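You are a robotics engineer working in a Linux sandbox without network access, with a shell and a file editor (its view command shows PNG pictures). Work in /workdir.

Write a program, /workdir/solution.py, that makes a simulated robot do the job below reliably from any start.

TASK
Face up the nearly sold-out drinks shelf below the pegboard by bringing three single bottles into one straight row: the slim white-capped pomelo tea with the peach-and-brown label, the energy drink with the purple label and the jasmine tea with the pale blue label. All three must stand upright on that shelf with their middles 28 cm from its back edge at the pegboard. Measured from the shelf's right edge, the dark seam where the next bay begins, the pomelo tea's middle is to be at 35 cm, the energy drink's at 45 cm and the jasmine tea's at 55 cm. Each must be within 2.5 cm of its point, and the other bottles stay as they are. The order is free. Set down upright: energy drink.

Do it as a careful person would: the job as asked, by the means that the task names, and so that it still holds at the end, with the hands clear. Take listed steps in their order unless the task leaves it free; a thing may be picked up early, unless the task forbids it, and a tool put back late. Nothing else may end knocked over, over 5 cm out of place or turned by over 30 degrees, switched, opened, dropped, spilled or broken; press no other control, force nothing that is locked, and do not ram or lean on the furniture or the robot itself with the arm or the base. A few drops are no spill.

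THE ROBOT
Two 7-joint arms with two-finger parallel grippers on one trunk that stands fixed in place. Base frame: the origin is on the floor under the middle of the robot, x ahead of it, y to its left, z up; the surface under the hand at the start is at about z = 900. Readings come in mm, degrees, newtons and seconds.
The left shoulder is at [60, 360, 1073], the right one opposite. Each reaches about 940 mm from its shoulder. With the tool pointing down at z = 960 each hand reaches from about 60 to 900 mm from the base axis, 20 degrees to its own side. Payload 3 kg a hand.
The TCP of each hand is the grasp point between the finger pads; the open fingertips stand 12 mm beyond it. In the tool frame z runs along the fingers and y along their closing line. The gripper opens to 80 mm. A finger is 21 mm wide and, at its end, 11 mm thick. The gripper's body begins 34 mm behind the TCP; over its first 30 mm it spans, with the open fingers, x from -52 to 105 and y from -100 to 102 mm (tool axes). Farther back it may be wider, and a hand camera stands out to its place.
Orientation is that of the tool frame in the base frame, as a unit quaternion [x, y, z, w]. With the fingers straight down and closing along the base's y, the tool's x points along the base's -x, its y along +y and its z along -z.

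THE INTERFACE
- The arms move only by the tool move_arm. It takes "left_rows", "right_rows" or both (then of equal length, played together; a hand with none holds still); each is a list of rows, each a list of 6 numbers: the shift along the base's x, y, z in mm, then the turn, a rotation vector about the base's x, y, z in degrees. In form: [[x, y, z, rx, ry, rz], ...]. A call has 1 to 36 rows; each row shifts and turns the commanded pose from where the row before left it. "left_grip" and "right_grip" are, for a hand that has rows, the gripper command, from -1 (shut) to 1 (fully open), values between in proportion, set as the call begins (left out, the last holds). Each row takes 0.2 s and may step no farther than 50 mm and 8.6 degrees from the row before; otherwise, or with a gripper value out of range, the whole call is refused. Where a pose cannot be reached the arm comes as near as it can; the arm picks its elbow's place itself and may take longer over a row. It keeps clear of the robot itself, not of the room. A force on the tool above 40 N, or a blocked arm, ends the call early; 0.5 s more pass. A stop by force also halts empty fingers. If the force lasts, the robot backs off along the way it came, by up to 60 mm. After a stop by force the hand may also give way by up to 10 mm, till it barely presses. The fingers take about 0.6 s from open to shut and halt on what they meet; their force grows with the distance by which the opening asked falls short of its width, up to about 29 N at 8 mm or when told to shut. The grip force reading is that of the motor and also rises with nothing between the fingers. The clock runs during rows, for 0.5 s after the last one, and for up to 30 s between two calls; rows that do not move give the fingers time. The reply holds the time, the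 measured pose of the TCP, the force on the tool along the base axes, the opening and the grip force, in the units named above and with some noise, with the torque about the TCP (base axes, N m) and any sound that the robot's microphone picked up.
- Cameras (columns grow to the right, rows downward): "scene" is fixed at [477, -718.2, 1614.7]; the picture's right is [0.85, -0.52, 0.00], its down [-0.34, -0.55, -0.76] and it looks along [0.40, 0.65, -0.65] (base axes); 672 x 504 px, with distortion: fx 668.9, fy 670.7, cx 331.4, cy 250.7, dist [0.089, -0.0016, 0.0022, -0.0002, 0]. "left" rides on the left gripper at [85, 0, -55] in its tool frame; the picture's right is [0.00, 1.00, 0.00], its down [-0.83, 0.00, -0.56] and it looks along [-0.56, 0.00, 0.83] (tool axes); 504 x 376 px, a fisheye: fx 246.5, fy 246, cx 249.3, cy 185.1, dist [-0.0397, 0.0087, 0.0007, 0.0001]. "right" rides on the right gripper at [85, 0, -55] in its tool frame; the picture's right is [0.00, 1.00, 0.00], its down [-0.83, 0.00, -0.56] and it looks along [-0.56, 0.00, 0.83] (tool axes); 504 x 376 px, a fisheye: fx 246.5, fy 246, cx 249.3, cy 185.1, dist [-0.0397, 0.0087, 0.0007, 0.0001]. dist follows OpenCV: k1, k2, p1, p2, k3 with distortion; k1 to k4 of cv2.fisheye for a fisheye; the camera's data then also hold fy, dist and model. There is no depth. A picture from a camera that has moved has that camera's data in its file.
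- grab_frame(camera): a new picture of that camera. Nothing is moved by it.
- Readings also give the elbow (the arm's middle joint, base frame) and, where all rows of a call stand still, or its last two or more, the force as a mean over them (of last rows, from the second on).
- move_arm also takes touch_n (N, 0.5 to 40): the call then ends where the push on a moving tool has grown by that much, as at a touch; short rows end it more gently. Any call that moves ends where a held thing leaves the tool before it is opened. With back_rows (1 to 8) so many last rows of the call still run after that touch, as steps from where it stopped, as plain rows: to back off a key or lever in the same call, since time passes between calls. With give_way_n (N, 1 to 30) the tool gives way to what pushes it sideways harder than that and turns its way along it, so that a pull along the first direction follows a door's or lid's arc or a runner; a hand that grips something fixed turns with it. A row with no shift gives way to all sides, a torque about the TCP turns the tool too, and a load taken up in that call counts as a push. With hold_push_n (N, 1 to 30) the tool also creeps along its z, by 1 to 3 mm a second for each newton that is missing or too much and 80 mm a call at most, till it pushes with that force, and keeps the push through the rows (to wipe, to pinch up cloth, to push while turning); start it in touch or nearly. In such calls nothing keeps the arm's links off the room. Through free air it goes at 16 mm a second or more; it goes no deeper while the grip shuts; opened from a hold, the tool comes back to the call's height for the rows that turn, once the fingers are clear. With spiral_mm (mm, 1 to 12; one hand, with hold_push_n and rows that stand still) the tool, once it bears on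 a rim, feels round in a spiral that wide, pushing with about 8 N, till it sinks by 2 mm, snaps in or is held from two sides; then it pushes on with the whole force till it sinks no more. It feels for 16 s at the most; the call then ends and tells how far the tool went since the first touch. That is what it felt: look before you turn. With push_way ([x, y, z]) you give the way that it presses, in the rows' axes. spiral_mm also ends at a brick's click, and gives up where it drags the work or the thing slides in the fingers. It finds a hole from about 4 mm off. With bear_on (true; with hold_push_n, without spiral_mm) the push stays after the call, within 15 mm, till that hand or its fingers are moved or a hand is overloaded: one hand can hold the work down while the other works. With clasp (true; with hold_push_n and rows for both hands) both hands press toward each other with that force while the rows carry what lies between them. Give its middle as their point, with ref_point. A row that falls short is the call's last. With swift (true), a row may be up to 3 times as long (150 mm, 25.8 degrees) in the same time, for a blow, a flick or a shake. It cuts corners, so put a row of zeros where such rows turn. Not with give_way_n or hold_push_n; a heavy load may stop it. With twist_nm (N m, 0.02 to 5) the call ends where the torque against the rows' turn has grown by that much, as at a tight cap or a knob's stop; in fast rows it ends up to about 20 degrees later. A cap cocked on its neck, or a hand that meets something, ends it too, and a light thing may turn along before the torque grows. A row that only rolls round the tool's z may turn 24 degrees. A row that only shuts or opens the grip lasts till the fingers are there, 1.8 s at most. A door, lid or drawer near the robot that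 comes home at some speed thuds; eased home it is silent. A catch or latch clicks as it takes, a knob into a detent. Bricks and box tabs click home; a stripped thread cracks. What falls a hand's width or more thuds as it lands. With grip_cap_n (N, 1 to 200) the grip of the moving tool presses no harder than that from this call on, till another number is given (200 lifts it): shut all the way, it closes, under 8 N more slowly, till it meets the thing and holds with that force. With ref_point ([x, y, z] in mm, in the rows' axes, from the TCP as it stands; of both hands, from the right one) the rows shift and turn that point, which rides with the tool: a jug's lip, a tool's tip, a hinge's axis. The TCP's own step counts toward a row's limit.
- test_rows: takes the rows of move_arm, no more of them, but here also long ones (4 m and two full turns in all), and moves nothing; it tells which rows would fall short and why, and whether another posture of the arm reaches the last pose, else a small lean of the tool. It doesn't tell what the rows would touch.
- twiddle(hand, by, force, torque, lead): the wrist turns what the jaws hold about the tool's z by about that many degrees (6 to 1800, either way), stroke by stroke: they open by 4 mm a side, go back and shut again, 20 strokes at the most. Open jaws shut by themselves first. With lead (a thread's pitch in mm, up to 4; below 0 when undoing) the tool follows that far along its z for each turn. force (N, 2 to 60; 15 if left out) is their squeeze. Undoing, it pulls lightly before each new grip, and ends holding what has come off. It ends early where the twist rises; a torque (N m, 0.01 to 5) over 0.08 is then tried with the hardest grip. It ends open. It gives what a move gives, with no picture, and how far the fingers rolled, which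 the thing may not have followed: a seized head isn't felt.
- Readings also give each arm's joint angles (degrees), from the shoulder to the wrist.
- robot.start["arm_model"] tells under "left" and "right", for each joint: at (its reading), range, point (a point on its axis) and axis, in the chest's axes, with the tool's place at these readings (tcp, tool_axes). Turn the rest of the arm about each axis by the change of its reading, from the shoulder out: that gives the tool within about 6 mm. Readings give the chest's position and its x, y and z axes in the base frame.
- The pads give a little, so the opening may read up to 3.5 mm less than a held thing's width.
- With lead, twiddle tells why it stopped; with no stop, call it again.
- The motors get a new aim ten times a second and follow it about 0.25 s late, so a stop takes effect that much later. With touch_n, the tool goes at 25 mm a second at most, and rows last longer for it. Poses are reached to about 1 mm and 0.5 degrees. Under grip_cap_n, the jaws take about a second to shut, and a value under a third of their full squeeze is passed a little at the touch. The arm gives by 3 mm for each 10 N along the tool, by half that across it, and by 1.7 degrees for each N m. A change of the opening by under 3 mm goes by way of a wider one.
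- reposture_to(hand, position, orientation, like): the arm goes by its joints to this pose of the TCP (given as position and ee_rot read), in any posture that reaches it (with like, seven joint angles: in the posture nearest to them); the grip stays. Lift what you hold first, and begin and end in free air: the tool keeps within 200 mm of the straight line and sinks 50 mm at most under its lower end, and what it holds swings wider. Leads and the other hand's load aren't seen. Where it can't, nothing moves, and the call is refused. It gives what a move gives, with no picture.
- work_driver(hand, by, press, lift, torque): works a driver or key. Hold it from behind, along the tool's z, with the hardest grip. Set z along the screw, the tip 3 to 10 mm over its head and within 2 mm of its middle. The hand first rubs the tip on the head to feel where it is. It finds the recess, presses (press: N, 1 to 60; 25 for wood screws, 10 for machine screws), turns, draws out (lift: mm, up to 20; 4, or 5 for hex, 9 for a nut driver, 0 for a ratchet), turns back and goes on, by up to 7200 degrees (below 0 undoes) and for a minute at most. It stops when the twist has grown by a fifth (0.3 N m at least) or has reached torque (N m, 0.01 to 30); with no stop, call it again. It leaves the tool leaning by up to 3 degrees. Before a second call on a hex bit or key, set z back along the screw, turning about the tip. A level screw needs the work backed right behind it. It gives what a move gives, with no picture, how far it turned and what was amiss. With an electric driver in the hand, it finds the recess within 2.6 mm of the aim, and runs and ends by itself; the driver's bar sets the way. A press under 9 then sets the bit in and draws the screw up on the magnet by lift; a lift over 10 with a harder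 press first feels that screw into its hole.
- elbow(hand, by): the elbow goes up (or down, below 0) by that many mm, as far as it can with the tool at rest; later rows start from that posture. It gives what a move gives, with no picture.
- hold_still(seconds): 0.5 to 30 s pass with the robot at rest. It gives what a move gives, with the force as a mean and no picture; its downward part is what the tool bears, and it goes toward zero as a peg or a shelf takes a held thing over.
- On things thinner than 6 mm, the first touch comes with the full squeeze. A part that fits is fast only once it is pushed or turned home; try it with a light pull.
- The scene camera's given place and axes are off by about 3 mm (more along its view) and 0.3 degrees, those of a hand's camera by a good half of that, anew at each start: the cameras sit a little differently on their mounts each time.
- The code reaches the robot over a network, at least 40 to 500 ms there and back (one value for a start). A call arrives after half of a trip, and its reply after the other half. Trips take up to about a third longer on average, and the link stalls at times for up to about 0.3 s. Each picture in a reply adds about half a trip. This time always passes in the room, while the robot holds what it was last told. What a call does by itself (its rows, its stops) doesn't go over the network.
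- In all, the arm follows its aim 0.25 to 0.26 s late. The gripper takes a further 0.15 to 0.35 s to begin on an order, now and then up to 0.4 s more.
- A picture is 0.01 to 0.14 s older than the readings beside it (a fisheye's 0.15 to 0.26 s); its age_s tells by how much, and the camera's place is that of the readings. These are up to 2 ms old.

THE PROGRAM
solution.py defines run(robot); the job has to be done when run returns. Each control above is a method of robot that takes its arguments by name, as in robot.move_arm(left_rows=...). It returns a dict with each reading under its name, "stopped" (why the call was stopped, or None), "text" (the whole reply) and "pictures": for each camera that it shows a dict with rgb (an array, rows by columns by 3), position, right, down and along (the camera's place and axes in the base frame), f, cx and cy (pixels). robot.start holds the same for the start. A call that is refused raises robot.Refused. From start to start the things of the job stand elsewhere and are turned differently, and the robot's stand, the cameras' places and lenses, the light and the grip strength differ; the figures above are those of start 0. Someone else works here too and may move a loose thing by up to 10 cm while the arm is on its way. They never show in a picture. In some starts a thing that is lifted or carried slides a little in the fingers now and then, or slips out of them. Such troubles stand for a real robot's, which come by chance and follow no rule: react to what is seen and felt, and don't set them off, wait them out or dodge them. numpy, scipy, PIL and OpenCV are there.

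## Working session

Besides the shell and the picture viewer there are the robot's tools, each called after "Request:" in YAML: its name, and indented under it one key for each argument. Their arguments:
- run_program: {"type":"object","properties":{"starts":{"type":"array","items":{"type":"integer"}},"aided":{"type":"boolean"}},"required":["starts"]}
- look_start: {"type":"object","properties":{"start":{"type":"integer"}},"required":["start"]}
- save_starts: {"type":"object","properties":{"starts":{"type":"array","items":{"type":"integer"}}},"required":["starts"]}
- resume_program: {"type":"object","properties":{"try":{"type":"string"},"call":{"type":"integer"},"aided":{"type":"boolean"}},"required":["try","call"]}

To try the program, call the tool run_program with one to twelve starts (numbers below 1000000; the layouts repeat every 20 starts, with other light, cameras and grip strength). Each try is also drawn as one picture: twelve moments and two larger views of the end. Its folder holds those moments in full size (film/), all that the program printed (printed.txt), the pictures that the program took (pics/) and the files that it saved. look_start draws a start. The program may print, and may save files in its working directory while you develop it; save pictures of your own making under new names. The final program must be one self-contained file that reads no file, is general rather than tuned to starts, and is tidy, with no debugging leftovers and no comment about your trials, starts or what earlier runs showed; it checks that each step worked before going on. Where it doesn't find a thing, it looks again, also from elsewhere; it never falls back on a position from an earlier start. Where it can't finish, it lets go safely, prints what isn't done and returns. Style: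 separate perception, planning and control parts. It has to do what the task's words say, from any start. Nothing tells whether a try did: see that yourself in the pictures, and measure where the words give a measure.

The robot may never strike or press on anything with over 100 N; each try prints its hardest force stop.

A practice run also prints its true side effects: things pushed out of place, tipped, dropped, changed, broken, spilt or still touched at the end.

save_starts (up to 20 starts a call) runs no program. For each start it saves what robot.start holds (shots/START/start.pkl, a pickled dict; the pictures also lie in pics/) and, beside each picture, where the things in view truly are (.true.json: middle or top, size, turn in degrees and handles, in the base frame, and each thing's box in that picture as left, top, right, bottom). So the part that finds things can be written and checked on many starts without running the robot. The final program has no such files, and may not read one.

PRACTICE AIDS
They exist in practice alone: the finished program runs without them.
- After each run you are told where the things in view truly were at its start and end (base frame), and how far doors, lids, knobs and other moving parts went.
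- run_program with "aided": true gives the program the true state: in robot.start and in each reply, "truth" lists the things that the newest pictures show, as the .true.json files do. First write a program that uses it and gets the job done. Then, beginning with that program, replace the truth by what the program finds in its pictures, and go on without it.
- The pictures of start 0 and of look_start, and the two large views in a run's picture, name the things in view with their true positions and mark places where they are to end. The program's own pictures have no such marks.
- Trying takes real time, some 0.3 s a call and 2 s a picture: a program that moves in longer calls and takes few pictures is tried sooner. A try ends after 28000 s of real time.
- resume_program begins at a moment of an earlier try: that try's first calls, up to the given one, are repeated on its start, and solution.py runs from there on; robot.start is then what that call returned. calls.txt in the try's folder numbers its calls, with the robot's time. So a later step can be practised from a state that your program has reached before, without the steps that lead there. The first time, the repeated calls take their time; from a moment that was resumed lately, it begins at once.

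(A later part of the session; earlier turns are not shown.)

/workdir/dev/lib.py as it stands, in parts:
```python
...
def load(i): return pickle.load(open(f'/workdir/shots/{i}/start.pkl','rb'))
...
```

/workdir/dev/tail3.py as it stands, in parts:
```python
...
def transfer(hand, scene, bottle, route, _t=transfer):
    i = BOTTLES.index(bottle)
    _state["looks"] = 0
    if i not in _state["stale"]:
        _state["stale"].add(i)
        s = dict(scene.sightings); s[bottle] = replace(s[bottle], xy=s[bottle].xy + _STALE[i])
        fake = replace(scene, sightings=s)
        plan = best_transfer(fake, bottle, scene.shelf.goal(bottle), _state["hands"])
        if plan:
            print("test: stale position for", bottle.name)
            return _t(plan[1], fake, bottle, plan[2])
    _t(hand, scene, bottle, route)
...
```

Request:
run_program:
  starts: [1012,2033,3054,4075,5096,6117,7138,8159,91230,154807,377443,802514]

```text
start 1012: the program ran to its end; ended at 243 s after 100 calls; force stops 0; side effects: none; picture: runs/011_start1012/film.png
truly, at the start (base frame, mm): pomelo tea bottle middle [837.0, -299.0, 987.0], turned -86.0 degrees; drinks counter top [568.0, -10.0, 900.0], turned -90.0 degrees; energy drink bottle middle [825.0, -21.0, 989.0], turned -85.0 degrees; jasmine tea bottle middle [772.0, 228.0, 999.0], turned -172.0 degrees; bottle cap middle [772.0, 228.0, 1093.0], turned -171.0 degrees; bottle cap middle [745.0, 375.0, 1096.0], turned -80.0 degrees; bottle cap middle [744.0, -453.0, 1090.0], turned -93.0 degrees; bottle cap middle [824.0, 378.0, 1096.0], turned -110.0 degrees; mint water bottle middle [745.0, 375.0, 1001.0], turned -80.0 degrees; bottle cap middle [740.0, 462.0, 1096.0], turned -95.0 degrees; bottle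 cap middle [815.0, -447.0, 1090.0], turned -90.0 degrees; bottle cap middle [742.0, -552.0, 1090.0], turned -92.0 degrees; bottle cap middle [837.0, -299.0, 1070.0], turned -86.0 degrees; green tea bottle middle [744.0, -453.0, 997.0], turned -93.0 degrees; mint water bottle middle [824.0, 378.0, 1001.0], turned -110.0 degrees; bottle cap middle [820.0, 465.0, 1096.0], turned -75.0 degrees
truly, at the end (base frame, mm): pomelo tea bottle middle [664.0, -255.0, 987.0], turned -86.0 degrees; drinks counter top [568.0, -10.0, 900.0], turned -90.0 degrees; energy drink bottle middle [666.0, -157.0, 989.0], turned -97.0 degrees; jasmine tea bottle middle [670.0, -57.0, 999.0], turned 163.0 degrees; bottle cap middle [664.0, -255.0, 1070.0], turned -86.0 degrees; green power key middle [645.0, 546.0, 1220.0], slid to -0.0 (shut 0.0, open 4.0); bottle cap middle [745.0, 375.0, 1096.0], turned -80.0 degrees; bottle cap middle [666.0, -157.0, 1073.0], turned -97.0 degrees; bottle cap middle [744.0, -453.0, 1090.0], turned -93.0 degrees; dust cup middle [666.0, -157.0, 1056.0], turned -97.0 degrees; bottle cap middle [740.0, 462.0, 1096.0], turned -95.0 degrees; mint water bottle middle [745.0, 375.0, 1001.0], turned -80.0 degrees; bottle cap middle [742.0, -552.0, 1090.0], turned -92.0 degrees; bottle cap middle [824.0, 378.0, 1096.0], turned -110.0 degrees; price ticket middle [570.0, 260.0, 875.0], turned -90.0 degrees; bottle cap middle [670.0, -57.0, 1093.0], turned 163.0 degrees
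truly, parts that move: green power key slides from 0 (shut) to 4 (open) mm: -0 at the start, -0 to -0 on the way, -0 at the end; clear ticket flap turns from 0 (shut) to 105 (open) degrees: -0 at the start, -0 to -0 on the way, -0 at the end
done: the pomelo tea stands 4 mm from its point
done: the energy drink stands 2 mm from its point
done: the jasmine tea stands 2 mm from its point

start 2033: the program ran to its end; ended at 252 s after 96 calls; force stops 0; side effects: none; picture: runs/011_start2033/film.png
truly, at the start (base frame, mm): pomelo tea bottle middle [837.0, -349.0, 987.0], turned -86.0 degrees; drinks counter top [568.0, -60.0, 900.0], turned -90.0 degrees; energy drink bottle middle [825.0, -72.0, 989.0], turned -85.0 degrees; jasmine tea bottle middle [805.0, 198.0, 999.0], turned -62.0 degrees; bottle cap middle [805.0, 198.0, 1093.0], turned -62.0 degrees; bottle cap middle [825.0, -72.0, 1073.0], turned -85.0 degrees; dust cup middle [825.0, -72.0, 1056.0], turned -85.0 degrees; bottle cap middle [745.0, 325.0, 1096.0], turned -80.0 degrees; clear ticket flap middle [533.0, -55.0, 897.0], turned to -0.0 degrees (shut 0.0, open 105.0); price ticket middle [570.0, -338.0, 875.0], turned -90.0 degrees; price ticket middle [570.0, 210.0, 875.0], turned -90.0 degrees; bottle cap middle [824.0, 328.0, 1096.0], turned -110.0 degrees; price ticket middle [570.0, -73.0, 875.0], turned -90.0 degrees; bottle cap middle [744.0, -503.0, 1090.0], turned -93.0 degrees; mint water bottle middle [745.0, 325.0, 1001.0], turned -80.0 degrees; bottle cap middle [740.0, 412.0, 1096.0], turned -95.0 degrees
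truly, at the end (base frame, mm): pomelo tea bottle middle [671.0, -310.0, 987.0], turned -86.0 degrees; drinks counter top [568.0, -60.0, 900.0], turned -90.0 degrees; energy drink bottle middle [672.0, -210.0, 989.0], turned -88.0 degrees; jasmine tea bottle middle [670.0, -110.0, 999.0], turned -108.0 degrees; bottle cap middle [671.0, -310.0, 1070.0], turned -86.0 degrees; green power key middle [645.0, 496.0, 1220.0], slid to -0.0 (shut 0.0, open 4.0); bottle cap middle [672.0, -210.0, 1073.0], turned -88.0 degrees; dust cup middle [672.0, -210.0, 1056.0], turned -88.0 degrees; bottle cap middle [745.0, 325.0, 1096.0], turned -80.0 degrees; bottle cap middle [740.0, 412.0, 1096.0], turned -95.0 degrees; bottle cap middle [670.0, -110.0, 1093.0], turned -108.0 degrees; bottle cap middle [744.0, -503.0, 1090.0], turned -93.0 degrees; mint water bottle middle [745.0, 325.0, 1001.0], turned -80.0 degrees; bottle cap middle [824.0, 328.0, 1096.0], turned -110.0 degrees; mint water bottle middle [740.0, 412.0, 1001.0], turned -95.0 degrees; price ticket middle [570.0, -338.0, 875.0], turned -90.0 degrees
truly, parts that move: clear ticket flap turns from 0 (shut) to 105 (open) degrees: -0 at the start, -0 to -0 on the way, -0 at the end; green power key slides from 0 (shut) to 4 (open) mm: -0 at the start, -0 to -0 on the way, -0 at the end
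done: the pomelo tea stands 2 mm from its point
done: the energy drink stands 9 mm from its point
done: the jasmine tea stands 3 mm from its point

start 3054: the program ran to its end; ended at 244 s after 98 calls; force stops 0; side effects: none; picture: runs/011_start3054/film.png
truly, at the start (base frame, mm): pomelo tea bottle middle [837.0, -249.0, 987.0], turned -86.0 degrees; drinks counter top [568.0, 40.0, 900.0], turned -90.0 degrees; energy drink bottle middle [825.0, 29.0, 989.0], turned -85.0 degrees; jasmine tea bottle middle [820.0, 306.0, 999.0], turned -5.0 degrees; price ticket middle [570.0, 310.0, 875.0], turned -90.0 degrees; clear ticket flap middle [533.0, 45.0, 897.0], turned to -0.0 degrees (shut 0.0, open 105.0); bottle cap middle [745.0, 425.0, 1096.0], turned -80.0 degrees; price ticket middle [570.0, 27.0, 875.0], turned -90.0 degrees; bottle cap middle [820.0, 306.0, 1093.0], turned -5.0 degrees; mint water bottle middle [745.0, 425.0, 1001.0], turned -80.0 degrees; price ticket middle [570.0, 480.0, 875.0], turned -90.0 degrees; bottle cap middle [740.0, 512.0, 1096.0], turned -95.0 degrees; bottle cap middle [825.0, 29.0, 1073.0], turned -85.0 degrees; dust cup middle [825.0, 29.0, 1056.0], turned -85.0 degrees; bottle cap middle [750.0, -600.0, 1090.0], turned -88.0 degrees; bottle cap middle [754.0, -700.0, 1090.0], turned -89.0 degrees
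truly, at the end (base frame, mm): pomelo tea bottle middle [663.0, -209.0, 987.0], turned -86.0 degrees; drinks counter top [568.0, 40.0, 900.0], turned -90.0 degrees; energy drink bottle middle [663.0, -109.0, 989.0], turned -102.0 degrees; jasmine tea bottle middle [667.0, -9.0, 999.0], turned -55.0 degrees; bottle cap middle [663.0, -209.0, 1070.0], turned -86.0 degrees; bottle cap middle [744.0, -403.0, 1090.0], turned -93.0 degrees; bottle cap middle [745.0, 425.0, 1096.0], turned -80.0 degrees; green power key middle [645.0, 596.0, 1220.0], slid to -0.0 (shut 0.0, open 4.0); bottle cap middle [742.0, -502.0, 1090.0], turned -92.0 degrees; bottle cap middle [663.0, -109.0, 1073.0], turned -102.0 degrees; dust cup middle [663.0, -109.0, 1056.0], turned -102.0 degrees; bottle cap middle [740.0, 512.0, 1096.0], turned -95.0 degrees; green tea bottle middle [744.0, -403.0, 997.0], turned -93.0 degrees; bottle cap middle [815.0, -397.0, 1090.0], turned -90.0 degrees; price ticket middle [570.0, 310.0, 875.0], turned -90.0 degrees; mint water bottle middle [745.0, 425.0, 1001.0], turned -80.0 degrees
truly, parts that move: clear ticket flap turns from 0 (shut) to 105 (open) degrees: -0 at the start, -0 to -0 on the way, -0 at the end; green power key slides from 0 (shut) to 4 (open) mm: -0 at the start, -0 to -0 on the way, -0 at the end
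done: the pomelo tea stands 1 mm from its point
done: the energy drink stands 2 mm from its point
done: the jasmine tea stands 3 mm from its point

start 4075: the program ran to its end; ended at 264 s after 98 calls; force stops 0; side effects: none; picture: runs/011_start4075/film.png
truly, at the start (base frame, mm): pomelo tea bottle middle [837.0, -299.0, 987.0], turned -86.0 degrees; drinks counter top [568.0, -10.0, 900.0], turned -90.0 degrees; energy drink bottle middle [825.0, -22.0, 989.0], turned -85.0 degrees; jasmine tea bottle middle [816.0, 260.0, 999.0], turned 32.0 degrees; bottle cap middle [745.0, 375.0, 1096.0], turned -80.0 degrees; bottle cap middle [816.0, 260.0, 1093.0], turned 32.0 degrees; price ticket middle [570.0, 260.0, 875.0], turned -90.0 degrees; mint water bottle middle [745.0, 375.0, 1001.0], turned -80.0 degrees; bottle cap middle [824.0, 378.0, 1096.0], turned -110.0 degrees; bottle cap middle [740.0, 462.0, 1096.0], turned -95.0 degrees; clear ticket flap middle [533.0, -5.0, 897.0], turned to -0.0 degrees (shut 0.0, open 105.0); bottle cap middle [825.0, -22.0, 1073.0], turned -85.0 degrees; dust cup middle [825.0, -22.0, 1056.0], turned -85.0 degrees; bottle cap middle [837.0, -299.0, 1070.0], turned -86.0 degrees; price ticket middle [570.0, -288.0, 875.0], turned -90.0 degrees; price ticket middle [570.0, -23.0, 875.0], turned -90.0 degrees
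truly, at the end (base frame, mm): pomelo tea bottle middle [663.0, -259.0, 987.0], turned -86.0 degrees; drinks counter top [568.0, -10.0, 900.0], turned -90.0 degrees; energy drink bottle middle [666.0, -160.0, 989.0], turned -97.0 degrees; jasmine tea bottle middle [668.0, -63.0, 999.0], turned -19.0 degrees; bottle cap middle [663.0, -259.0, 1070.0], turned -86.0 degrees; green power key middle [645.0, 546.0, 1220.0], slid to -0.0 (shut 0.0, open 4.0); bottle cap middle [745.0, 375.0, 1096.0], turned -80.0 degrees; bottle cap middle [666.0, -160.0, 1073.0], turned -97.0 degrees; dust cup middle [666.0, -160.0, 1056.0], turned -97.0 degrees; bottle cap middle [744.0, -453.0, 1090.0], turned -93.0 degrees; bottle cap middle [740.0, 462.0, 1096.0], turned -95.0 degrees; bottle cap middle [742.0, -552.0, 1090.0], turned -92.0 degrees; mint water bottle middle [745.0, 375.0, 1001.0], turned -80.0 degrees; bottle cap middle [668.0, -63.0, 1093.0], turned -19.0 degrees; bottle cap middle [824.0, 378.0, 1096.0], turned -110.0 degrees; price ticket middle [570.0, -288.0, 875.0], turned -90.0 degrees
truly, parts that move: clear ticket flap turns from 0 (shut) to 105 (open) degrees: -0 at the start, -0 to -0 on the way, -0 at the end; green power key slides from 0 (shut) to 4 (open) mm: -0 at the start, -0 to -0 on the way, -0 at the end
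done: the pomelo tea stands 2 mm from its point
done: the energy drink stands 2 mm from its point
done: the jasmine tea stands 2 mm from its point

start 5096: the program ran to its end; ended at 266 s after 100 calls; force stops 0; side effects: none; picture: runs/011_start5096/film.png
truly, at the start (base frame, mm): pomelo tea bottle middle [887.0, -299.0, 987.0], turned -86.0 degrees; drinks counter top [618.0, -10.0, 900.0], turned -90.0 degrees; energy drink bottle middle [875.0, -21.0, 989.0], turned -85.0 degrees; jasmine tea bottle middle [855.0, 264.0, 999.0], turned 4.0 degrees; bottle cap middle [794.0, -453.0, 1090.0], turned -93.0 degrees; bottle cap middle [855.0, 264.0, 1093.0], turned 4.0 degrees; bottle cap middle [887.0, -299.0, 1070.0], turned -86.0 degrees; bottle cap middle [865.0, -447.0, 1090.0], turned -90.0 degrees; price ticket middle [620.0, -288.0, 875.0], turned -90.0 degrees; bottle cap middle [795.0, 375.0, 1096.0], turned -80.0 degrees; green tea bottle middle [794.0, -453.0, 997.0], turned -93.0 degrees; bottle cap middle [792.0, -552.0, 1090.0], turned -92.0 degrees; bottle cap middle [875.0, -21.0, 1073.0], turned -85.0 degrees; dust cup middle [875.0, -21.0, 1056.0], turned -85.0 degrees; clear ticket flap middle [583.0, -5.0, 897.0], turned to -0.0 degrees (shut 0.0, open 105.0); price ticket middle [620.0, 260.0, 875.0], turned -90.0 degrees
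truly, at the end (base frame, mm): pomelo tea bottle middle [718.0, -256.0, 987.0], turned -86.0 degrees; drinks counter top [618.0, -10.0, 900.0], turned -90.0 degrees; energy drink bottle middle [722.0, -159.0, 989.0], turned -97.0 degrees; jasmine tea bottle middle [719.0, -58.0, 999.0], turned -46.0 degrees; bottle cap middle [718.0, -256.0, 1070.0], turned -86.0 degrees; green power key middle [695.0, 546.0, 1220.0], slid to -0.0 (shut 0.0, open 4.0); bottle cap middle [722.0, -159.0, 1073.0], turned -97.0 degrees; bottle cap middle [795.0, 375.0, 1096.0], turned -80.0 degrees; dust cup middle [722.0, -159.0, 1056.0], turned -97.0 degrees; bottle cap middle [794.0, -453.0, 1090.0], turned -93.0 degrees; bottle cap middle [790.0, 462.0, 1096.0], turned -95.0 degrees; price ticket middle [620.0, -288.0, 875.0], turned -90.0 degrees; price ticket middle [620.0, 260.0, 875.0], turned -90.0 degrees; price ticket middle [620.0, 430.0, 875.0], turned -90.0 degrees; bottle cap middle [719.0, -58.0, 1093.0], turned -46.0 degrees; mint water bottle middle [795.0, 375.0, 1001.0], turned -80.0 degrees
truly, parts that move: clear ticket flap turns from 0 (shut) to 105 (open) degrees: -0 at the start, -0 to -0 on the way, -0 at the end; green power key slides from 0 (shut) to 4 (open) mm: -0 at the start, -0 to -0 on the way, -0 at the end
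done: the pomelo tea stands 2 mm from its point
done: the energy drink stands 2 mm from its point
done: the jasmine tea stands 1 mm from its point

start 6117: the program ran to its end; ended at 245 s after 98 calls; force stops 0; side effects: none; picture: runs/011_start6117/film.png
truly, at the start (base frame, mm): pomelo tea bottle middle [837.0, -349.0, 987.0], turned -86.0 degrees; drinks counter top [568.0, -60.0, 900.0], turned -90.0 degrees; energy drink bottle middle [825.0, -71.0, 989.0], turned -85.0 degrees; jasmine tea bottle middle [783.0, 197.0, 999.0], turned -159.0 degrees; bottle cap middle [783.0, 197.0, 1093.0], turned -159.0 degrees; bottle cap middle [745.0, 325.0, 1096.0], turned -80.0 degrees; bottle cap middle [744.0, -503.0, 1090.0], turned -93.0 degrees; mint water bottle middle [745.0, 325.0, 1001.0], turned -80.0 degrees; bottle cap middle [824.0, 328.0, 1096.0], turned -110.0 degrees; bottle cap middle [740.0, 412.0, 1096.0], turned -95.0 degrees; price ticket middle [570.0, -338.0, 875.0], turned -90.0 degrees; price ticket middle [570.0, 210.0, 875.0], turned -90.0 degrees; green tea bottle middle [744.0, -503.0, 997.0], turned -93.0 degrees; five-yuan green tea ticket middle [570.0, -550.0, 875.0], turned -90.0 degrees; mint water bottle middle [824.0, 328.0, 1001.0], turned -110.0 degrees; mint water bottle middle [740.0, 412.0, 1001.0], turned -95.0 degrees
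truly, at the end (base frame, mm): pomelo tea bottle middle [670.0, -309.0, 987.0], turned -86.0 degrees; drinks counter top [568.0, -60.0, 900.0], turned -90.0 degrees; energy drink bottle middle [670.0, -209.0, 989.0], turned -91.0 degrees; jasmine tea bottle middle [671.0, -109.0, 999.0], turned 161.0 degrees; bottle cap middle [670.0, -309.0, 1070.0], turned -86.0 degrees; green power key middle [645.0, 496.0, 1220.0], slid to -0.0 (shut 0.0, open 4.0); bottle cap middle [670.0, -209.0, 1073.0], turned -91.0 degrees; dust cup middle [670.0, -209.0, 1056.0], turned -91.0 degrees; bottle cap middle [745.0, 325.0, 1096.0], turned -80.0 degrees; bottle cap middle [740.0, 412.0, 1096.0], turned -95.0 degrees; bottle cap middle [671.0, -109.0, 1093.0], turned 161.0 degrees; bottle cap middle [744.0, -503.0, 1090.0], turned -93.0 degrees; mint water bottle middle [745.0, 325.0, 1001.0], turned -80.0 degrees; bottle cap middle [824.0, 328.0, 1096.0], turned -110.0 degrees; price ticket middle [570.0, -338.0, 875.0], turned -90.0 degrees; mint water bottle middle [740.0, 412.0, 1001.0], turned -95.0 degrees
truly, parts that move: green power key slides from 0 (shut) to 4 (open) mm: -0 at the start, -0 to -0 on the way, -0 at the end; clear ticket flap turns from 0 (shut) to 105 (open) degrees: -0 at the start, -0 to -0 on the way, -0 at the end
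done: the pomelo tea stands 2 mm from its point
done: the energy drink stands 5 mm from its point
done: the jasmine tea stands 1 mm from its point

start 7138: the program ran to its end; ended at 243 s after 96 calls; force stops 0; side effects: none; picture: runs/011_start7138/film.png
truly, at the start (base frame, mm): pomelo tea bottle middle [887.0, -299.0, 987.0], turned -86.0 degrees; drinks counter top [618.0, -10.0, 900.0], turned -90.0 degrees; energy drink bottle middle [875.0, -22.0, 989.0], turned -85.0 degrees; jasmine tea bottle middle [859.0, 261.0, 999.0], turned -178.0 degrees; bottle cap middle [794.0, -453.0, 1090.0], turned -93.0 degrees; green tea bottle middle [794.0, -453.0, 997.0], turned -93.0 degrees; bottle cap middle [865.0, -447.0, 1090.0], turned -90.0 degrees; bottle cap middle [887.0, -299.0, 1070.0], turned -86.0 degrees; clear ticket flap middle [583.0, -5.0, 897.0], turned to -0.0 degrees (shut 0.0, open 105.0); price ticket middle [620.0, -288.0, 875.0], turned -90.0 degrees; bottle cap middle [792.0, -552.0, 1090.0], turned -92.0 degrees; price ticket middle [620.0, 260.0, 875.0], turned -90.0 degrees; price ticket middle [620.0, -23.0, 875.0], turned -90.0 degrees; bottle cap middle [859.0, 261.0, 1093.0], turned -178.0 degrees; green tea bottle middle [865.0, -447.0, 997.0], turned -90.0 degrees; bottle cap middle [795.0, 375.0, 1096.0], turned -80.0 degrees
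truly, at the end (base frame, mm): pomelo tea bottle middle [721.0, -258.0, 987.0], turned -86.0 degrees; drinks counter top [618.0, -10.0, 900.0], turned -90.0 degrees; energy drink bottle middle [723.0, -159.0, 989.0], turned -97.0 degrees; jasmine tea bottle middle [723.0, -60.0, 999.0], turned 132.0 degrees; bottle cap middle [721.0, -258.0, 1070.0], turned -86.0 degrees; green power key middle [695.0, 546.0, 1220.0], slid to -0.0 (shut 0.0, open 4.0); bottle cap middle [723.0, -159.0, 1073.0], turned -97.0 degrees; bottle cap middle [795.0, 375.0, 1096.0], turned -80.0 degrees; dust cup middle [723.0, -159.0, 1056.0], turned -97.0 degrees; bottle cap middle [794.0, -453.0, 1090.0], turned -93.0 degrees; bottle cap middle [790.0, 462.0, 1096.0], turned -95.0 degrees; price ticket middle [620.0, -288.0, 875.0], turned -90.0 degrees; price ticket middle [620.0, 260.0, 875.0], turned -90.0 degrees; bottle cap middle [723.0, -60.0, 1093.0], turned 132.0 degrees; price ticket middle [620.0, 430.0, 875.0], turned -90.0 degrees; mint water bottle middle [795.0, 375.0, 1001.0], turned -80.0 degrees
truly, parts that move: clear ticket flap turns from 0 (shut) to 105 (open) degrees: -0 at the start, -0 to -0 on the way, -0 at the end; green power key slides from 0 (shut) to 4 (open) mm: -0 at the start, -0 to -0 on the way, -0 at the end
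done: the pomelo tea stands 1 mm from its point
done: the energy drink stands 2 mm from its point
done: the jasmine tea stands 2 mm from its point

start 8159: the program ran to its end; ended at 389 s after 141 calls; force stops 0; side effects: none; picture: runs/011_start8159/film.png
truly, at the start (base frame, mm): pomelo tea bottle middle [887.0, -299.0, 987.0], turned -86.0 degrees; drinks counter top [618.0, -10.0, 900.0], turned -90.0 degrees; energy drink bottle middle [875.0, -21.0, 989.0], turned -85.0 degrees; jasmine tea bottle middle [833.0, 246.0, 999.0], turned -176.0 degrees; bottle cap middle [794.0, -453.0, 1090.0], turned -93.0 degrees; bottle cap middle [833.0, 246.0, 1093.0], turned -176.0 degrees; clear ticket flap middle [583.0, -5.0, 897.0], turned to -0.0 degrees (shut 0.0, open 105.0); bottle cap middle [875.0, -21.0, 1073.0], turned -85.0 degrees; bottle cap middle [795.0, 375.0, 1096.0], turned -80.0 degrees; dust cup middle [875.0, -21.0, 1056.0], turned -85.0 degrees; green tea bottle middle [794.0, -453.0, 997.0], turned -93.0 degrees; bottle cap middle [865.0, -447.0, 1090.0], turned -90.0 degrees; price ticket middle [620.0, -23.0, 875.0], turned -90.0 degrees; price ticket middle [620.0, 260.0, 875.0], turned -90.0 degrees; price ticket middle [620.0, -288.0, 875.0], turned -90.0 degrees; five-yuan green tea ticket middle [620.0, -500.0, 875.0], turned -90.0 degrees
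truly, at the end (base frame, mm): pomelo tea bottle middle [721.0, -258.0, 987.0], turned -91.0 degrees; drinks counter top [618.0, -10.0, 900.0], turned -90.0 degrees; energy drink bottle middle [721.0, -156.0, 989.0], turned -98.0 degrees; jasmine tea bottle middle [726.0, -57.0, 999.0], turned 153.0 degrees; bottle cap middle [721.0, -258.0, 1070.0], turned -91.0 degrees; green power key middle [695.0, 546.0, 1220.0], slid to -0.0 (shut 0.0, open 4.0); bottle cap middle [721.0, -156.0, 1073.0], turned -98.0 degrees; bottle cap middle [795.0, 375.0, 1096.0], turned -80.0 degrees; dust cup middle [721.0, -156.0, 1056.0], turned -98.0 degrees; bottle cap middle [794.0, -453.0, 1090.0], turned -93.0 degrees; bottle cap middle [790.0, 462.0, 1096.0], turned -95.0 degrees; price ticket middle [620.0, -288.0, 875.0], turned -90.0 degrees; price ticket middle [620.0, 260.0, 875.0], turned -90.0 degrees; price ticket middle [620.0, 430.0, 875.0], turned -90.0 degrees; mint water bottle middle [795.0, 375.0, 1001.0], turned -80.0 degrees; bottle cap middle [792.0, -552.0, 1090.0], turned -92.0 degrees
truly, parts that move: clear ticket flap turns from 0 (shut) to 105 (open) degrees: -0 at the start, -0 to -0 on the way, -0 at the end; green power key slides from 0 (shut) to 4 (open) mm: -0 at the start, -0 to -0 on the way, -0 at the end
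energy drink: the right hand did not reach its aim (stopped in row 3 (right hand): the force on the tool changed by as much as was asked; the commanded pose now lies on the row's line, as far along as the tool got); looking again
energy drink: it has slipped; looking again
done: the pomelo tea stands 0 mm from its point
done: the energy drink stands 2 mm from its point
done: the jasmine tea stands 5 mm from its point

start 91230: the program ran to its end; ended at 318 s after 118 calls; force stops 0; side effects: none; picture: runs/011_start91230/film.png
truly, at the start (base frame, mm): pomelo tea bottle middle [837.0, -299.0, 987.0], turned -86.0 degrees; drinks counter top [568.0, -10.0, 900.0], turned -90.0 degrees; energy drink bottle middle [825.0, -21.0, 989.0], turned -85.0 degrees; jasmine tea bottle middle [779.0, 264.0, 999.0], turned 98.0 degrees; bottle cap middle [779.0, 264.0, 1093.0], turned 98.0 degrees; bottle cap middle [745.0, 375.0, 1096.0], turned -80.0 degrees; bottle cap middle [744.0, -453.0, 1090.0], turned -93.0 degrees; bottle cap middle [824.0, 378.0, 1096.0], turned -110.0 degrees; bottle cap middle [837.0, -299.0, 1070.0], turned -86.0 degrees; price ticket middle [570.0, -288.0, 875.0], turned -90.0 degrees; bottle cap middle [815.0, -447.0, 1090.0], turned -90.0 degrees; bottle cap middle [740.0, 462.0, 1096.0], turned -95.0 degrees; green tea bottle middle [744.0, -453.0, 997.0], turned -93.0 degrees; bottle cap middle [742.0, -552.0, 1090.0], turned -92.0 degrees; mint water bottle middle [745.0, 375.0, 1001.0], turned -80.0 degrees; bottle cap middle [820.0, 465.0, 1096.0], turned -75.0 degrees
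truly, at the end (base frame, mm): pomelo tea bottle middle [669.0, -259.0, 987.0], turned -89.0 degrees; drinks counter top [568.0, -10.0, 900.0], turned -90.0 degrees; energy drink bottle middle [669.0, -159.0, 989.0], turned -97.0 degrees; jasmine tea bottle middle [675.0, -61.0, 999.0], turned 48.0 degrees; bottle cap middle [669.0, -259.0, 1070.0], turned -89.0 degrees; green power key middle [645.0, 546.0, 1220.0], slid to -0.0 (shut 0.0, open 4.0); bottle cap middle [745.0, 375.0, 1096.0], turned -80.0 degrees; bottle cap middle [669.0, -159.0, 1073.0], turned -97.0 degrees; dust cup middle [669.0, -159.0, 1056.0], turned -97.0 degrees; bottle cap middle [744.0, -453.0, 1090.0], turned -93.0 degrees; bottle cap middle [740.0, 462.0, 1096.0], turned -95.0 degrees; mint water bottle middle [745.0, 375.0, 1001.0], turned -80.0 degrees; bottle cap middle [742.0, -552.0, 1090.0], turned -92.0 degrees; bottle cap middle [824.0, 378.0, 1096.0], turned -110.0 degrees; bottle cap middle [675.0, -61.0, 1093.0], turned 48.0 degrees; price ticket middle [570.0, -288.0, 875.0], turned -90.0 degrees
truly, parts that move: green power key slides from 0 (shut) to 4 (open) mm: -0 at the start, -0 to -0 on the way, -0 at the end; clear ticket flap turns from 0 (shut) to 105 (open) degrees: -0 at the start, -0 to -0 on the way, -0 at the end
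energy drink: the right hand did not reach its aim (stopped in row 3 (right hand): the force on the tool changed by as much as was asked; the commanded pose now lies on the row's line, as far along as the tool got); looking again
done: the pomelo tea stands 3 mm from its point
done: the energy drink stands 1 mm from its point
done: the jasmine tea stands 5 mm from its point

start 154807: the program ran to its end; ended at 254 s after 98 calls; force stops 0; side effects: none; picture: runs/011_start154807/film.png
truly, at the start (base frame, mm): pomelo tea bottle middle [837.0, -299.0, 987.0], turned -86.0 degrees; drinks counter top [568.0, -10.0, 900.0], turned -90.0 degrees; energy drink bottle middle [825.0, -22.0, 989.0], turned -85.0 degrees; jasmine tea bottle middle [766.0, 252.0, 999.0], turned 38.0 degrees; bottle cap middle [744.0, -453.0, 1090.0], turned -93.0 degrees; bottle cap middle [837.0, -299.0, 1070.0], turned -86.0 degrees; bottle cap middle [815.0, -447.0, 1090.0], turned -90.0 degrees; green tea bottle middle [744.0, -453.0, 997.0], turned -93.0 degrees; price ticket middle [570.0, -288.0, 875.0], turned -90.0 degrees; bottle cap middle [766.0, 252.0, 1093.0], turned 38.0 degrees; bottle cap middle [742.0, -552.0, 1090.0], turned -92.0 degrees; green tea bottle middle [815.0, -447.0, 997.0], turned -90.0 degrees; bottle cap middle [888.0, -456.0, 1090.0], turned -88.0 degrees; green tea bottle middle [742.0, -552.0, 997.0], turned -92.0 degrees; bottle cap middle [815.0, -554.0, 1090.0], turned -89.0 degrees; five-yuan green tea ticket middle [570.0, -500.0, 875.0], turned -90.0 degrees
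truly, at the end (base frame, mm): pomelo tea bottle middle [664.0, -255.0, 987.0], turned -85.0 degrees; drinks counter top [568.0, -10.0, 900.0], turned -90.0 degrees; energy drink bottle middle [667.0, -154.0, 989.0], turned -97.0 degrees; jasmine tea bottle middle [672.0, -58.0, 999.0], turned 4.0 degrees; bottle cap middle [664.0, -255.0, 1070.0], turned -85.0 degrees; green power key middle [645.0, 546.0, 1220.0], slid to -0.0 (shut 0.0, open 4.0); bottle cap middle [745.0, 375.0, 1096.0], turned -80.0 degrees; bottle cap middle [667.0, -154.0, 1073.0], turned -97.0 degrees; bottle cap middle [744.0, -453.0, 1090.0], turned -93.0 degrees; dust cup middle [667.0, -154.0, 1056.0], turned -97.0 degrees; bottle cap middle [740.0, 462.0, 1096.0], turned -95.0 degrees; mint water bottle middle [745.0, 375.0, 1001.0], turned -80.0 degrees; bottle cap middle [742.0, -552.0, 1090.0], turned -92.0 degrees; bottle cap middle [824.0, 378.0, 1096.0], turned -110.0 degrees; bottle cap middle [672.0, -58.0, 1093.0], turned 4.0 degrees; price ticket middle [570.0, -288.0, 875.0], turned -90.0 degrees
truly, parts that move: clear ticket flap turns from 0 (shut) to 105 (open) degrees: -0 at the start, -0 to -0 on the way, -0 at the end; green power key slides from 0 (shut) to 4 (open) mm: -0 at the start, -0 to -0 on the way, -0 at the end
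done: the pomelo tea stands 3 mm from its point
done: the energy drink stands 3 mm from its point
done: the jasmine tea stands 3 mm from its point

start 377443: the program ran to its end; ended at 240 s after 99 calls; force stops 0; side effects: none; picture: runs/011_start377443/film.png
truly, at the start (base frame, mm): pomelo tea bottle middle [837.0, -249.0, 987.0], turned -86.0 degrees; drinks counter top [568.0, 40.0, 900.0], turned -90.0 degrees; energy drink bottle middle [825.0, 29.0, 989.0], turned -85.0 degrees; jasmine tea bottle middle [797.0, 243.0, 999.0], turned 165.0 degrees; bottle cap middle [744.0, -403.0, 1090.0], turned -93.0 degrees; price ticket middle [570.0, -238.0, 875.0], turned -90.0 degrees; clear ticket flap middle [533.0, 45.0, 897.0], turned to -0.0 degrees (shut 0.0, open 105.0); five-yuan green tea ticket middle [570.0, -450.0, 875.0], turned -90.0 degrees; bottle cap middle [797.0, 243.0, 1093.0], turned 166.0 degrees; green tea bottle middle [744.0, -403.0, 997.0], turned -93.0 degrees; bottle cap middle [742.0, -502.0, 1090.0], turned -92.0 degrees; price ticket middle [570.0, 27.0, 875.0], turned -90.0 degrees; bottle cap middle [815.0, -397.0, 1090.0], turned -90.0 degrees; bottle cap middle [825.0, 29.0, 1073.0], turned -85.0 degrees; price ticket middle [570.0, 310.0, 875.0], turned -90.0 degrees; bottle cap middle [837.0, -249.0, 1070.0], turned -86.0 degrees
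truly, at the end (base frame, mm): pomelo tea bottle middle [669.0, -209.0, 987.0], turned -86.0 degrees; drinks counter top [568.0, 40.0, 900.0], turned -90.0 degrees; energy drink bottle middle [673.0, -109.0, 989.0], turned -103.0 degrees; jasmine tea bottle middle [671.0, -11.0, 999.0], turned 140.0 degrees; bottle cap middle [669.0, -209.0, 1070.0], turned -86.0 degrees; bottle cap middle [744.0, -403.0, 1090.0], turned -93.0 degrees; bottle cap middle [745.0, 425.0, 1096.0], turned -80.0 degrees; green power key middle [645.0, 596.0, 1220.0], slid to -0.0 (shut 0.0, open 4.0); bottle cap middle [742.0, -502.0, 1090.0], turned -92.0 degrees; bottle cap middle [673.0, -109.0, 1073.0], turned -103.0 degrees; bottle cap middle [740.0, 512.0, 1096.0], turned -95.0 degrees; dust cup middle [673.0, -109.0, 1056.0], turned -103.0 degrees; green tea bottle middle [744.0, -403.0, 997.0], turned -93.0 degrees; bottle cap middle [815.0, -397.0, 1090.0], turned -90.0 degrees; price ticket middle [570.0, 310.0, 875.0], turned -90.0 degrees; mint water bottle middle [745.0, 425.0, 1001.0], turned -80.0 degrees
truly, parts that move: clear ticket flap turns from 0 (shut) to 105 (open) degrees: -0 at the start, -0 to -0 on the way, -0 at the end; green power key slides from 0 (shut) to 4 (open) mm: -0 at the start, -0 to -0 on the way, -0 at the end
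done: the pomelo tea stands 1 mm from its point
done: the energy drink stands 2 mm from its point
done: the jasmine tea stands 1 mm from its point

start 802514: the program ran to its end; ended at 256 s after 96 calls; force stops 0; side effects: none; picture: runs/011_start802514/film.png
truly, at the start (base frame, mm): pomelo tea bottle middle [837.0, -249.0, 987.0], turned -86.0 degrees; drinks counter top [568.0, 40.0, 900.0], turned -90.0 degrees; energy drink bottle middle [825.0, 29.0, 989.0], turned -85.0 degrees; jasmine tea bottle middle [820.0, 306.0, 999.0], turned -5.0 degrees; bottle cap middle [744.0, -403.0, 1090.0], turned -93.0 degrees; bottle cap middle [837.0, -249.0, 1070.0], turned -86.0 degrees; bottle cap middle [820.0, 306.0, 1093.0], turned -5.0 degrees; bottle cap middle [825.0, 29.0, 1073.0], turned -85.0 degrees; bottle cap middle [815.0, -397.0, 1090.0], turned -90.0 degrees; dust cup middle [825.0, 29.0, 1056.0], turned -85.0 degrees; green tea bottle middle [744.0, -403.0, 997.0], turned -93.0 degrees; price ticket middle [570.0, -238.0, 875.0], turned -90.0 degrees; bottle cap middle [745.0, 425.0, 1096.0], turned -80.0 degrees; bottle cap middle [742.0, -502.0, 1090.0], turned -92.0 degrees; clear ticket flap middle [533.0, 45.0, 897.0], turned to -0.0 degrees (shut 0.0, open 105.0); green tea bottle middle [815.0, -397.0, 997.0], turned -90.0 degrees
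truly, at the end (base frame, mm): pomelo tea bottle middle [664.0, -208.0, 987.0], turned -87.0 degrees; drinks counter top [568.0, 40.0, 900.0], turned -90.0 degrees; energy drink bottle middle [666.0, -108.0, 989.0], turned -100.0 degrees; jasmine tea bottle middle [665.0, -8.0, 999.0], turned -49.0 degrees; bottle cap middle [664.0, -208.0, 1070.0], turned -87.0 degrees; bottle cap middle [744.0, -403.0, 1090.0], turned -93.0 degrees; bottle cap middle [745.0, 425.0, 1096.0], turned -80.0 degrees; green power key middle [645.0, 596.0, 1220.0], slid to -0.0 (shut 0.0, open 4.0); bottle cap middle [742.0, -502.0, 1090.0], turned -92.0 degrees; bottle cap middle [666.0, -108.0, 1073.0], turned -100.0 degrees; dust cup middle [666.0, -108.0, 1056.0], turned -100.0 degrees; bottle cap middle [740.0, 512.0, 1096.0], turned -95.0 degrees; bottle cap middle [815.0, -397.0, 1090.0], turned -90.0 degrees; green tea bottle middle [744.0, -403.0, 997.0], turned -93.0 degrees; price ticket middle [570.0, 310.0, 875.0], turned -90.0 degrees; mint water bottle middle [745.0, 425.0, 1001.0], turned -80.0 degrees
truly, parts that move: clear ticket flap turns from 0 (shut) to 105 (open) degrees: -0 at the start, -0 to -0 on the way, -0 at the end; green power key slides from 0 (shut) to 4 (open) mm: -0 at the start, -0 to -0 on the way, -0 at the end
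done: the pomelo tea stands 2 mm from its point
done: the energy drink stands 2 mm from its point
done: the jasmine tea stands 2 mm from its point
```

```bash
cd /workdir/runs; sed -n 1,3p 011_start8159/calls.txt | cut -c1-300; echo ...; sed -n 20,100p 011_start8159/calls.txt | cut -c1-200; ls 011_start8159/pics | head -80 | tr '\n' ' '
```

```text
1 1.9 s move_arm
2 4.3 s move_arm
3 7.4 s reposture_to
...
20 55.6 s move_arm
21 56.9 s hold_still
22 57.2 s grab_frame
23 61.9 s move_arm
24 64.3 s move_arm
25 66.9 s move_arm
26 68.2 s hold_still
27 76.3 s move_arm
28 77.6 s hold_still
29 78.9 s hold_still
30 82.0 s move_arm
31 83.3 s hold_still
32 84.9 s move_arm
33 86.2 s hold_still
34 88.7 s move_arm
35 91.7 s move_arm
36 94.7 s move_arm
37 97.7 s move_arm
38 98.0 s grab_frame
39 98.5 s grab_frame
40 102.2 s move_arm
41 102.5 s grab_frame
42 106.1 s move_arm
43 116.0 s move_arm
44 116.3 s grab_frame
45 125.6 s move_arm
46 125.9 s grab_frame
47 131.4 s move_arm
48 132.7 s hold_still
49 133.0 s grab_frame
50 137.6 s move_arm
51 140.2 s move_arm
52 142.6 s move_arm
53 143.9 s hold_still
54 145.7 s move_arm
55 147.0 s hold_still
56 149.4 s move_arm
57 152.4 s move_arm
58 155.2 s move_arm
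59 160.4 s move_arm
60 160.8 s grab_frame
61 161.3 s grab_frame
62 164.9 s move_arm
63 165.2 s grab_frame
64 168.9 s move_arm
65 177.3 s move_arm
66 177.6 s grab_frame
67 187.3 s move_arm
68 187.6 s grab_frame
69 192.9 s move_arm
70 194.2 s hold_still
71 194.5 s grab_frame
72 199.3 s move_arm
73 201.5 s move_arm
74 204.1 s move_arm
75 205.4 s hold_still
76 206.7 s hold_still
77 209.2 s move_arm
78 212.2 s move_arm
79 215.0 s move_arm
80 220.3 s move_arm
81 220.6 s grab_frame
82 221.1 s grab_frame
83 224.7 s move_arm
84 225.1 s grab_frame
85 228.7 s move_arm
86 238.1 s move_arm
87 238.4 s grab_frame
88 247.8 s move_arm
89 248.1 s grab_frame
90 253.2 s move_arm
91 254.5 s hold_still
92 254.8 s grab_frame
93 259.5 s move_arm
94 261.9 s move_arm
95 264.5 s move_arm
96 265.8 s hold_still
97 274.6 s move_arm
98 275.9 s hold_still
99 277.2 s hold_still
100 280.6 s move_arm
000_left.json 000_left.png 000_right.json 000_right.png 000_scene.json 000_scene.png 014_right.json 014_right.png 015_left.json 015_left.png 018_right.json 018_right.png 022_right.json 022_right.png 025_right.json 025_right.png 029_right.json 029_right.png 051_right.json 051_right.png 052_left.json 052_left.png 055_right.json 055_right.png 059_right.json 059_right.png 062_right.json 062_right.png 066_right.json 066_right.png 080_right.json 080_right.png 081_left.json 081_left.png 083_right.json 083_right.png 087_right.json 087_right.png 090_right.json 090_right.png 093_right.json 093_right.png 105_right.json 105_right.png 106_left.json 106_left.png 109_right.json 109_right.png 113_right.json 113_right.png 115_right.json 115_right.png 119_right.json 119_right.png 139_right.json 139_right.png 140_left.json 140_left.png 142_right.json 142_right.png 146_left.json 146_left.png 148_left.json 148_left.png 152_left.json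 152_left.png 170_right.json 170_right.png 171_left.json 171_left.png 174_right.json 174_right.png 
```

View /workdir/runs/011_start8159/film.png

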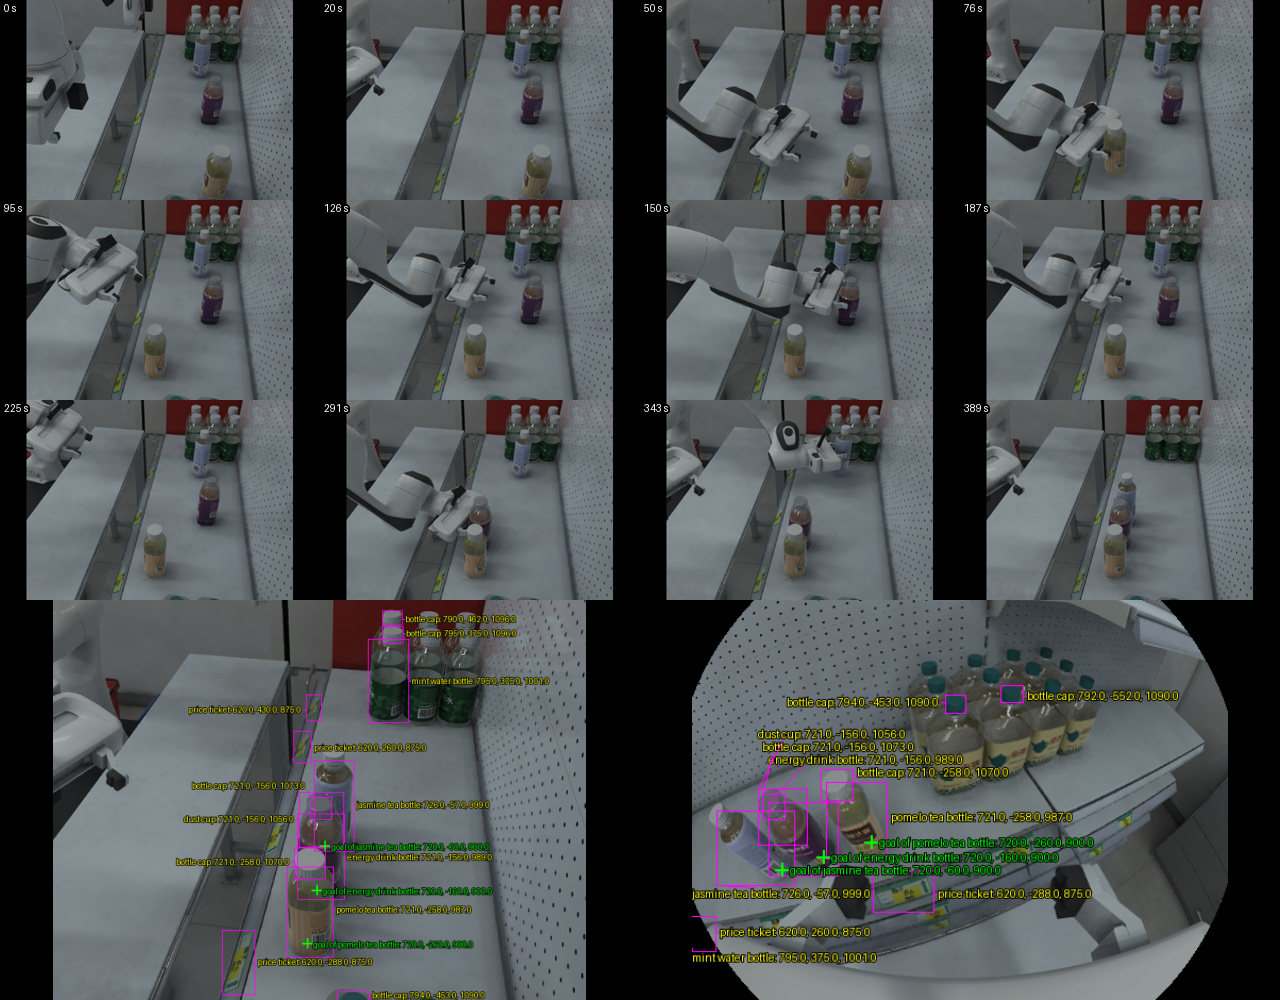

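```bash
cd /workdir/runs; sed -n 48,62p 011_start91230/calls.txt; ls 011_start91230/pics/*right.png | xargs -n1 basename | tr '\n' ' '; python3 - <<'EOF'
import json,glob,numpy as np,cv2
rows=[]
for d,P in (('011_start8159',(721,-258,987)),('011_start91230',(669,-259,987))):
    tiles=[]
    for f in sorted(glob.glob(d+'/pics/*_right.json')):
        c=json.load(open(f));p=np.array(c['position'],float)
        if abs(p[1]+110)>25 or p[2]<1250 or p[0]>560: continue
        A=np.array([c['right'],c['down'],c['along']],float)
        # rectified view of the plane through the bottle's axis
        u=np.array(P[:2])-p[:2];u/=np.linalg.norm(u);s=np.array([u[1],-u[0],0])
        a,b=np.meshgrid(np.linspace(-60,60,240),np.linspace(110,-130,480))
        X=np.array(P)+a[...,None]*s+b[...,None]*np.array([0,0,1]);L=(X-p)@A.T
        r=np.hypot(L[...,0],L[...,1]);t=np.arctan2(r,L[...,2]);k=c['dist'];td=t*(1+sum(k[i]*t**(2*i+2) for i in range(4)))
        mx=L[...,0]/r*td*c['f']+c['cx'];my=L[...,1]/r*td*c['fy']+c['cy']
        im=cv2.remap(cv2.imread(f[:-4]+'png'),mx.astype('f4'),my.astype('f4'),cv2.INTER_CUBIC)
        im=cv2.convertScaleAbs(im,alpha=1.5);cv2.putText(im,f.split('/')[-1][:3],(5,20),0,.6,(0,255,255),2);tiles.append(im)
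    rows.append(tiles[1:])
n=max(map(len,rows));out=np.vstack([np.hstack(t+[np.zeros_like(t[0])]*(n-len(t))) for t in rows]);cv2.imwrite('/workdir/dev/view/pomelo_turn.png',out);print(out.shape)
EOF
```

```text
48 128.5 s hold_still
49 128.8 s grab_frame
50 133.4 s move_arm
51 135.8 s move_arm
52 138.4 s move_arm
53 139.6 s hold_still
54 142.1 s move_arm
55 143.3 s hold_still
56 145.7 s move_arm
57 148.7 s move_arm
58 151.5 s move_arm
59 156.3 s move_arm
60 156.6 s grab_frame
61 157.1 s grab_frame
62 160.6 s move_arm
000_right.png 014_right.png 018_right.png 022_right.png 025_right.png 029_right.png 051_right.png 055_right.png 059_right.png 062_right.png 066_right.png 080_right.png 084_right.png 088_right.png 091_right.png 094_right.png 113_right.png 117_right.png 145_right.png 148_right.png (960, 1200, 3)
```

View /workdir/dev/view/pomelo_turn.png

```text
The path /workdir/dev/view/pomelo_turn.png does not exist. Please provide a valid path.
```

```bash
ls -d /workdir/dev/view /workdir/view 2>&1; mkdir -p /workdir/dev/view; cd /workdir/runs; python3 - <<'EOF'
import json,glob,numpy as np,cv2
rows=[]
for d,P in (('011_start8159',(721,-258,987)),('011_start91230',(669,-259,987))):
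    tiles=[]
    for f in sorted(glob.glob(d+'/pics/*_right.json')):
        c=json.load(open(f));p=np.array(c['position'],float)
        if abs(p[1]+110)>25 or p[2]<1250 or p[0]>560: continue
        A=np.array([c['right'],c['down'],c['along']],float)
        u=np.array(P[:2])-p[:2];u/=np.linalg.norm(u);s=np.array([u[1],-u[0],0])
        a,b=np.meshgrid(np.linspace(-60,60,240),np.linspace(110,-130,480))
        X=np.array(P)+a[...,None]*s+b[...,None]*np.array([0,0,1]);L=(X-p)@A.T
        r=np.hypot(L[...,0],L[...,1]);t=np.arctan2(r,L[...,2]);k=c['dist'];td=t*(1+sum(k[i]*t**(2*i+2) for i in range(4)))
        mx=L[...,0]/r*td*c['f']+c['cx'];my=L[...,1]/r*td*c['fy']+c['cy']
        im=cv2.remap(cv2.imread(f[:-4]+'png'),mx.astype('f4'),my.astype('f4'),cv2.INTER_CUBIC)
        im=cv2.convertScaleAbs(im,alpha=1.5);cv2.putText(im,f.split('/')[-1][:3],(5,20),0,.6,(0,255,255),2);tiles.append(im)
    rows.append(tiles[1:])
n=max(map(len,rows));out=np.vstack([np.hstack(t+[np.zeros_like(t[0])]*(n-len(t))) for t in rows]);print(cv2.imwrite('/workdir/dev/view/pomelo_turn.png',out),out.shape)
EOF
```

```text
ls: cannot access '/workdir/dev/view': No such file or directory
/workdir/view
True (960, 1200, 3)
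```

View /workdir/dev/view/pomelo_turn.png

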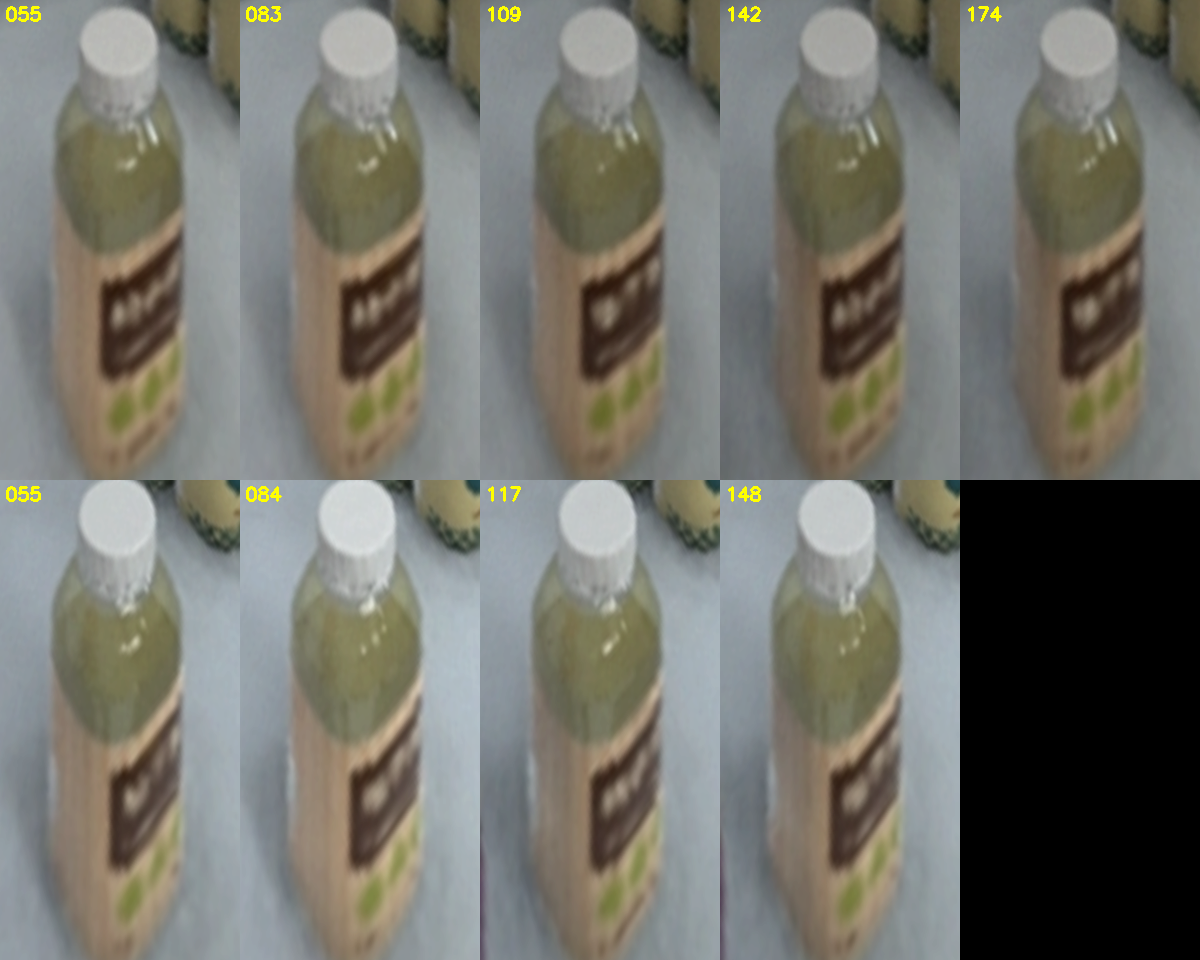

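```bash
cd /workdir; md5sum solution.py runs/011_start802514/solution.py; tail -22 solution.py
```

```text
37fb272e58afb4515f76d943efc013c7  solution.py
37fb272e58afb4515f76d943efc013c7  runs/011_start802514/solution.py
            print(f"{verdict}: the {bottle.name} stands {scene.error(bottle):.0f} mm from its point")


def run(robot):
    hands = (Hand(robot, "right"), Hand(robot, "left"))
    try:
        for hand in hands:
            hand.unfold()
        scene = survey(hands)
        for _ in range(MOST_TRANSFERS):
            plan = plan_transfer(scene, hands)
            if plan is None and scene.out_of_place:
                scene = survey(hands, scene.shelf, thorough=True)
                plan = plan_transfer(scene, hands)
            if plan is None:
                break
            bottle, hand, route = plan
            transfer(hand, scene, bottle, route)
            scene = survey(hands, scene.shelf)
        report(scene)
    except (Hindered, robot.Refused) as trouble:
        print(f"NOT DONE: the row is unfinished or unchecked, because {trouble}")
```

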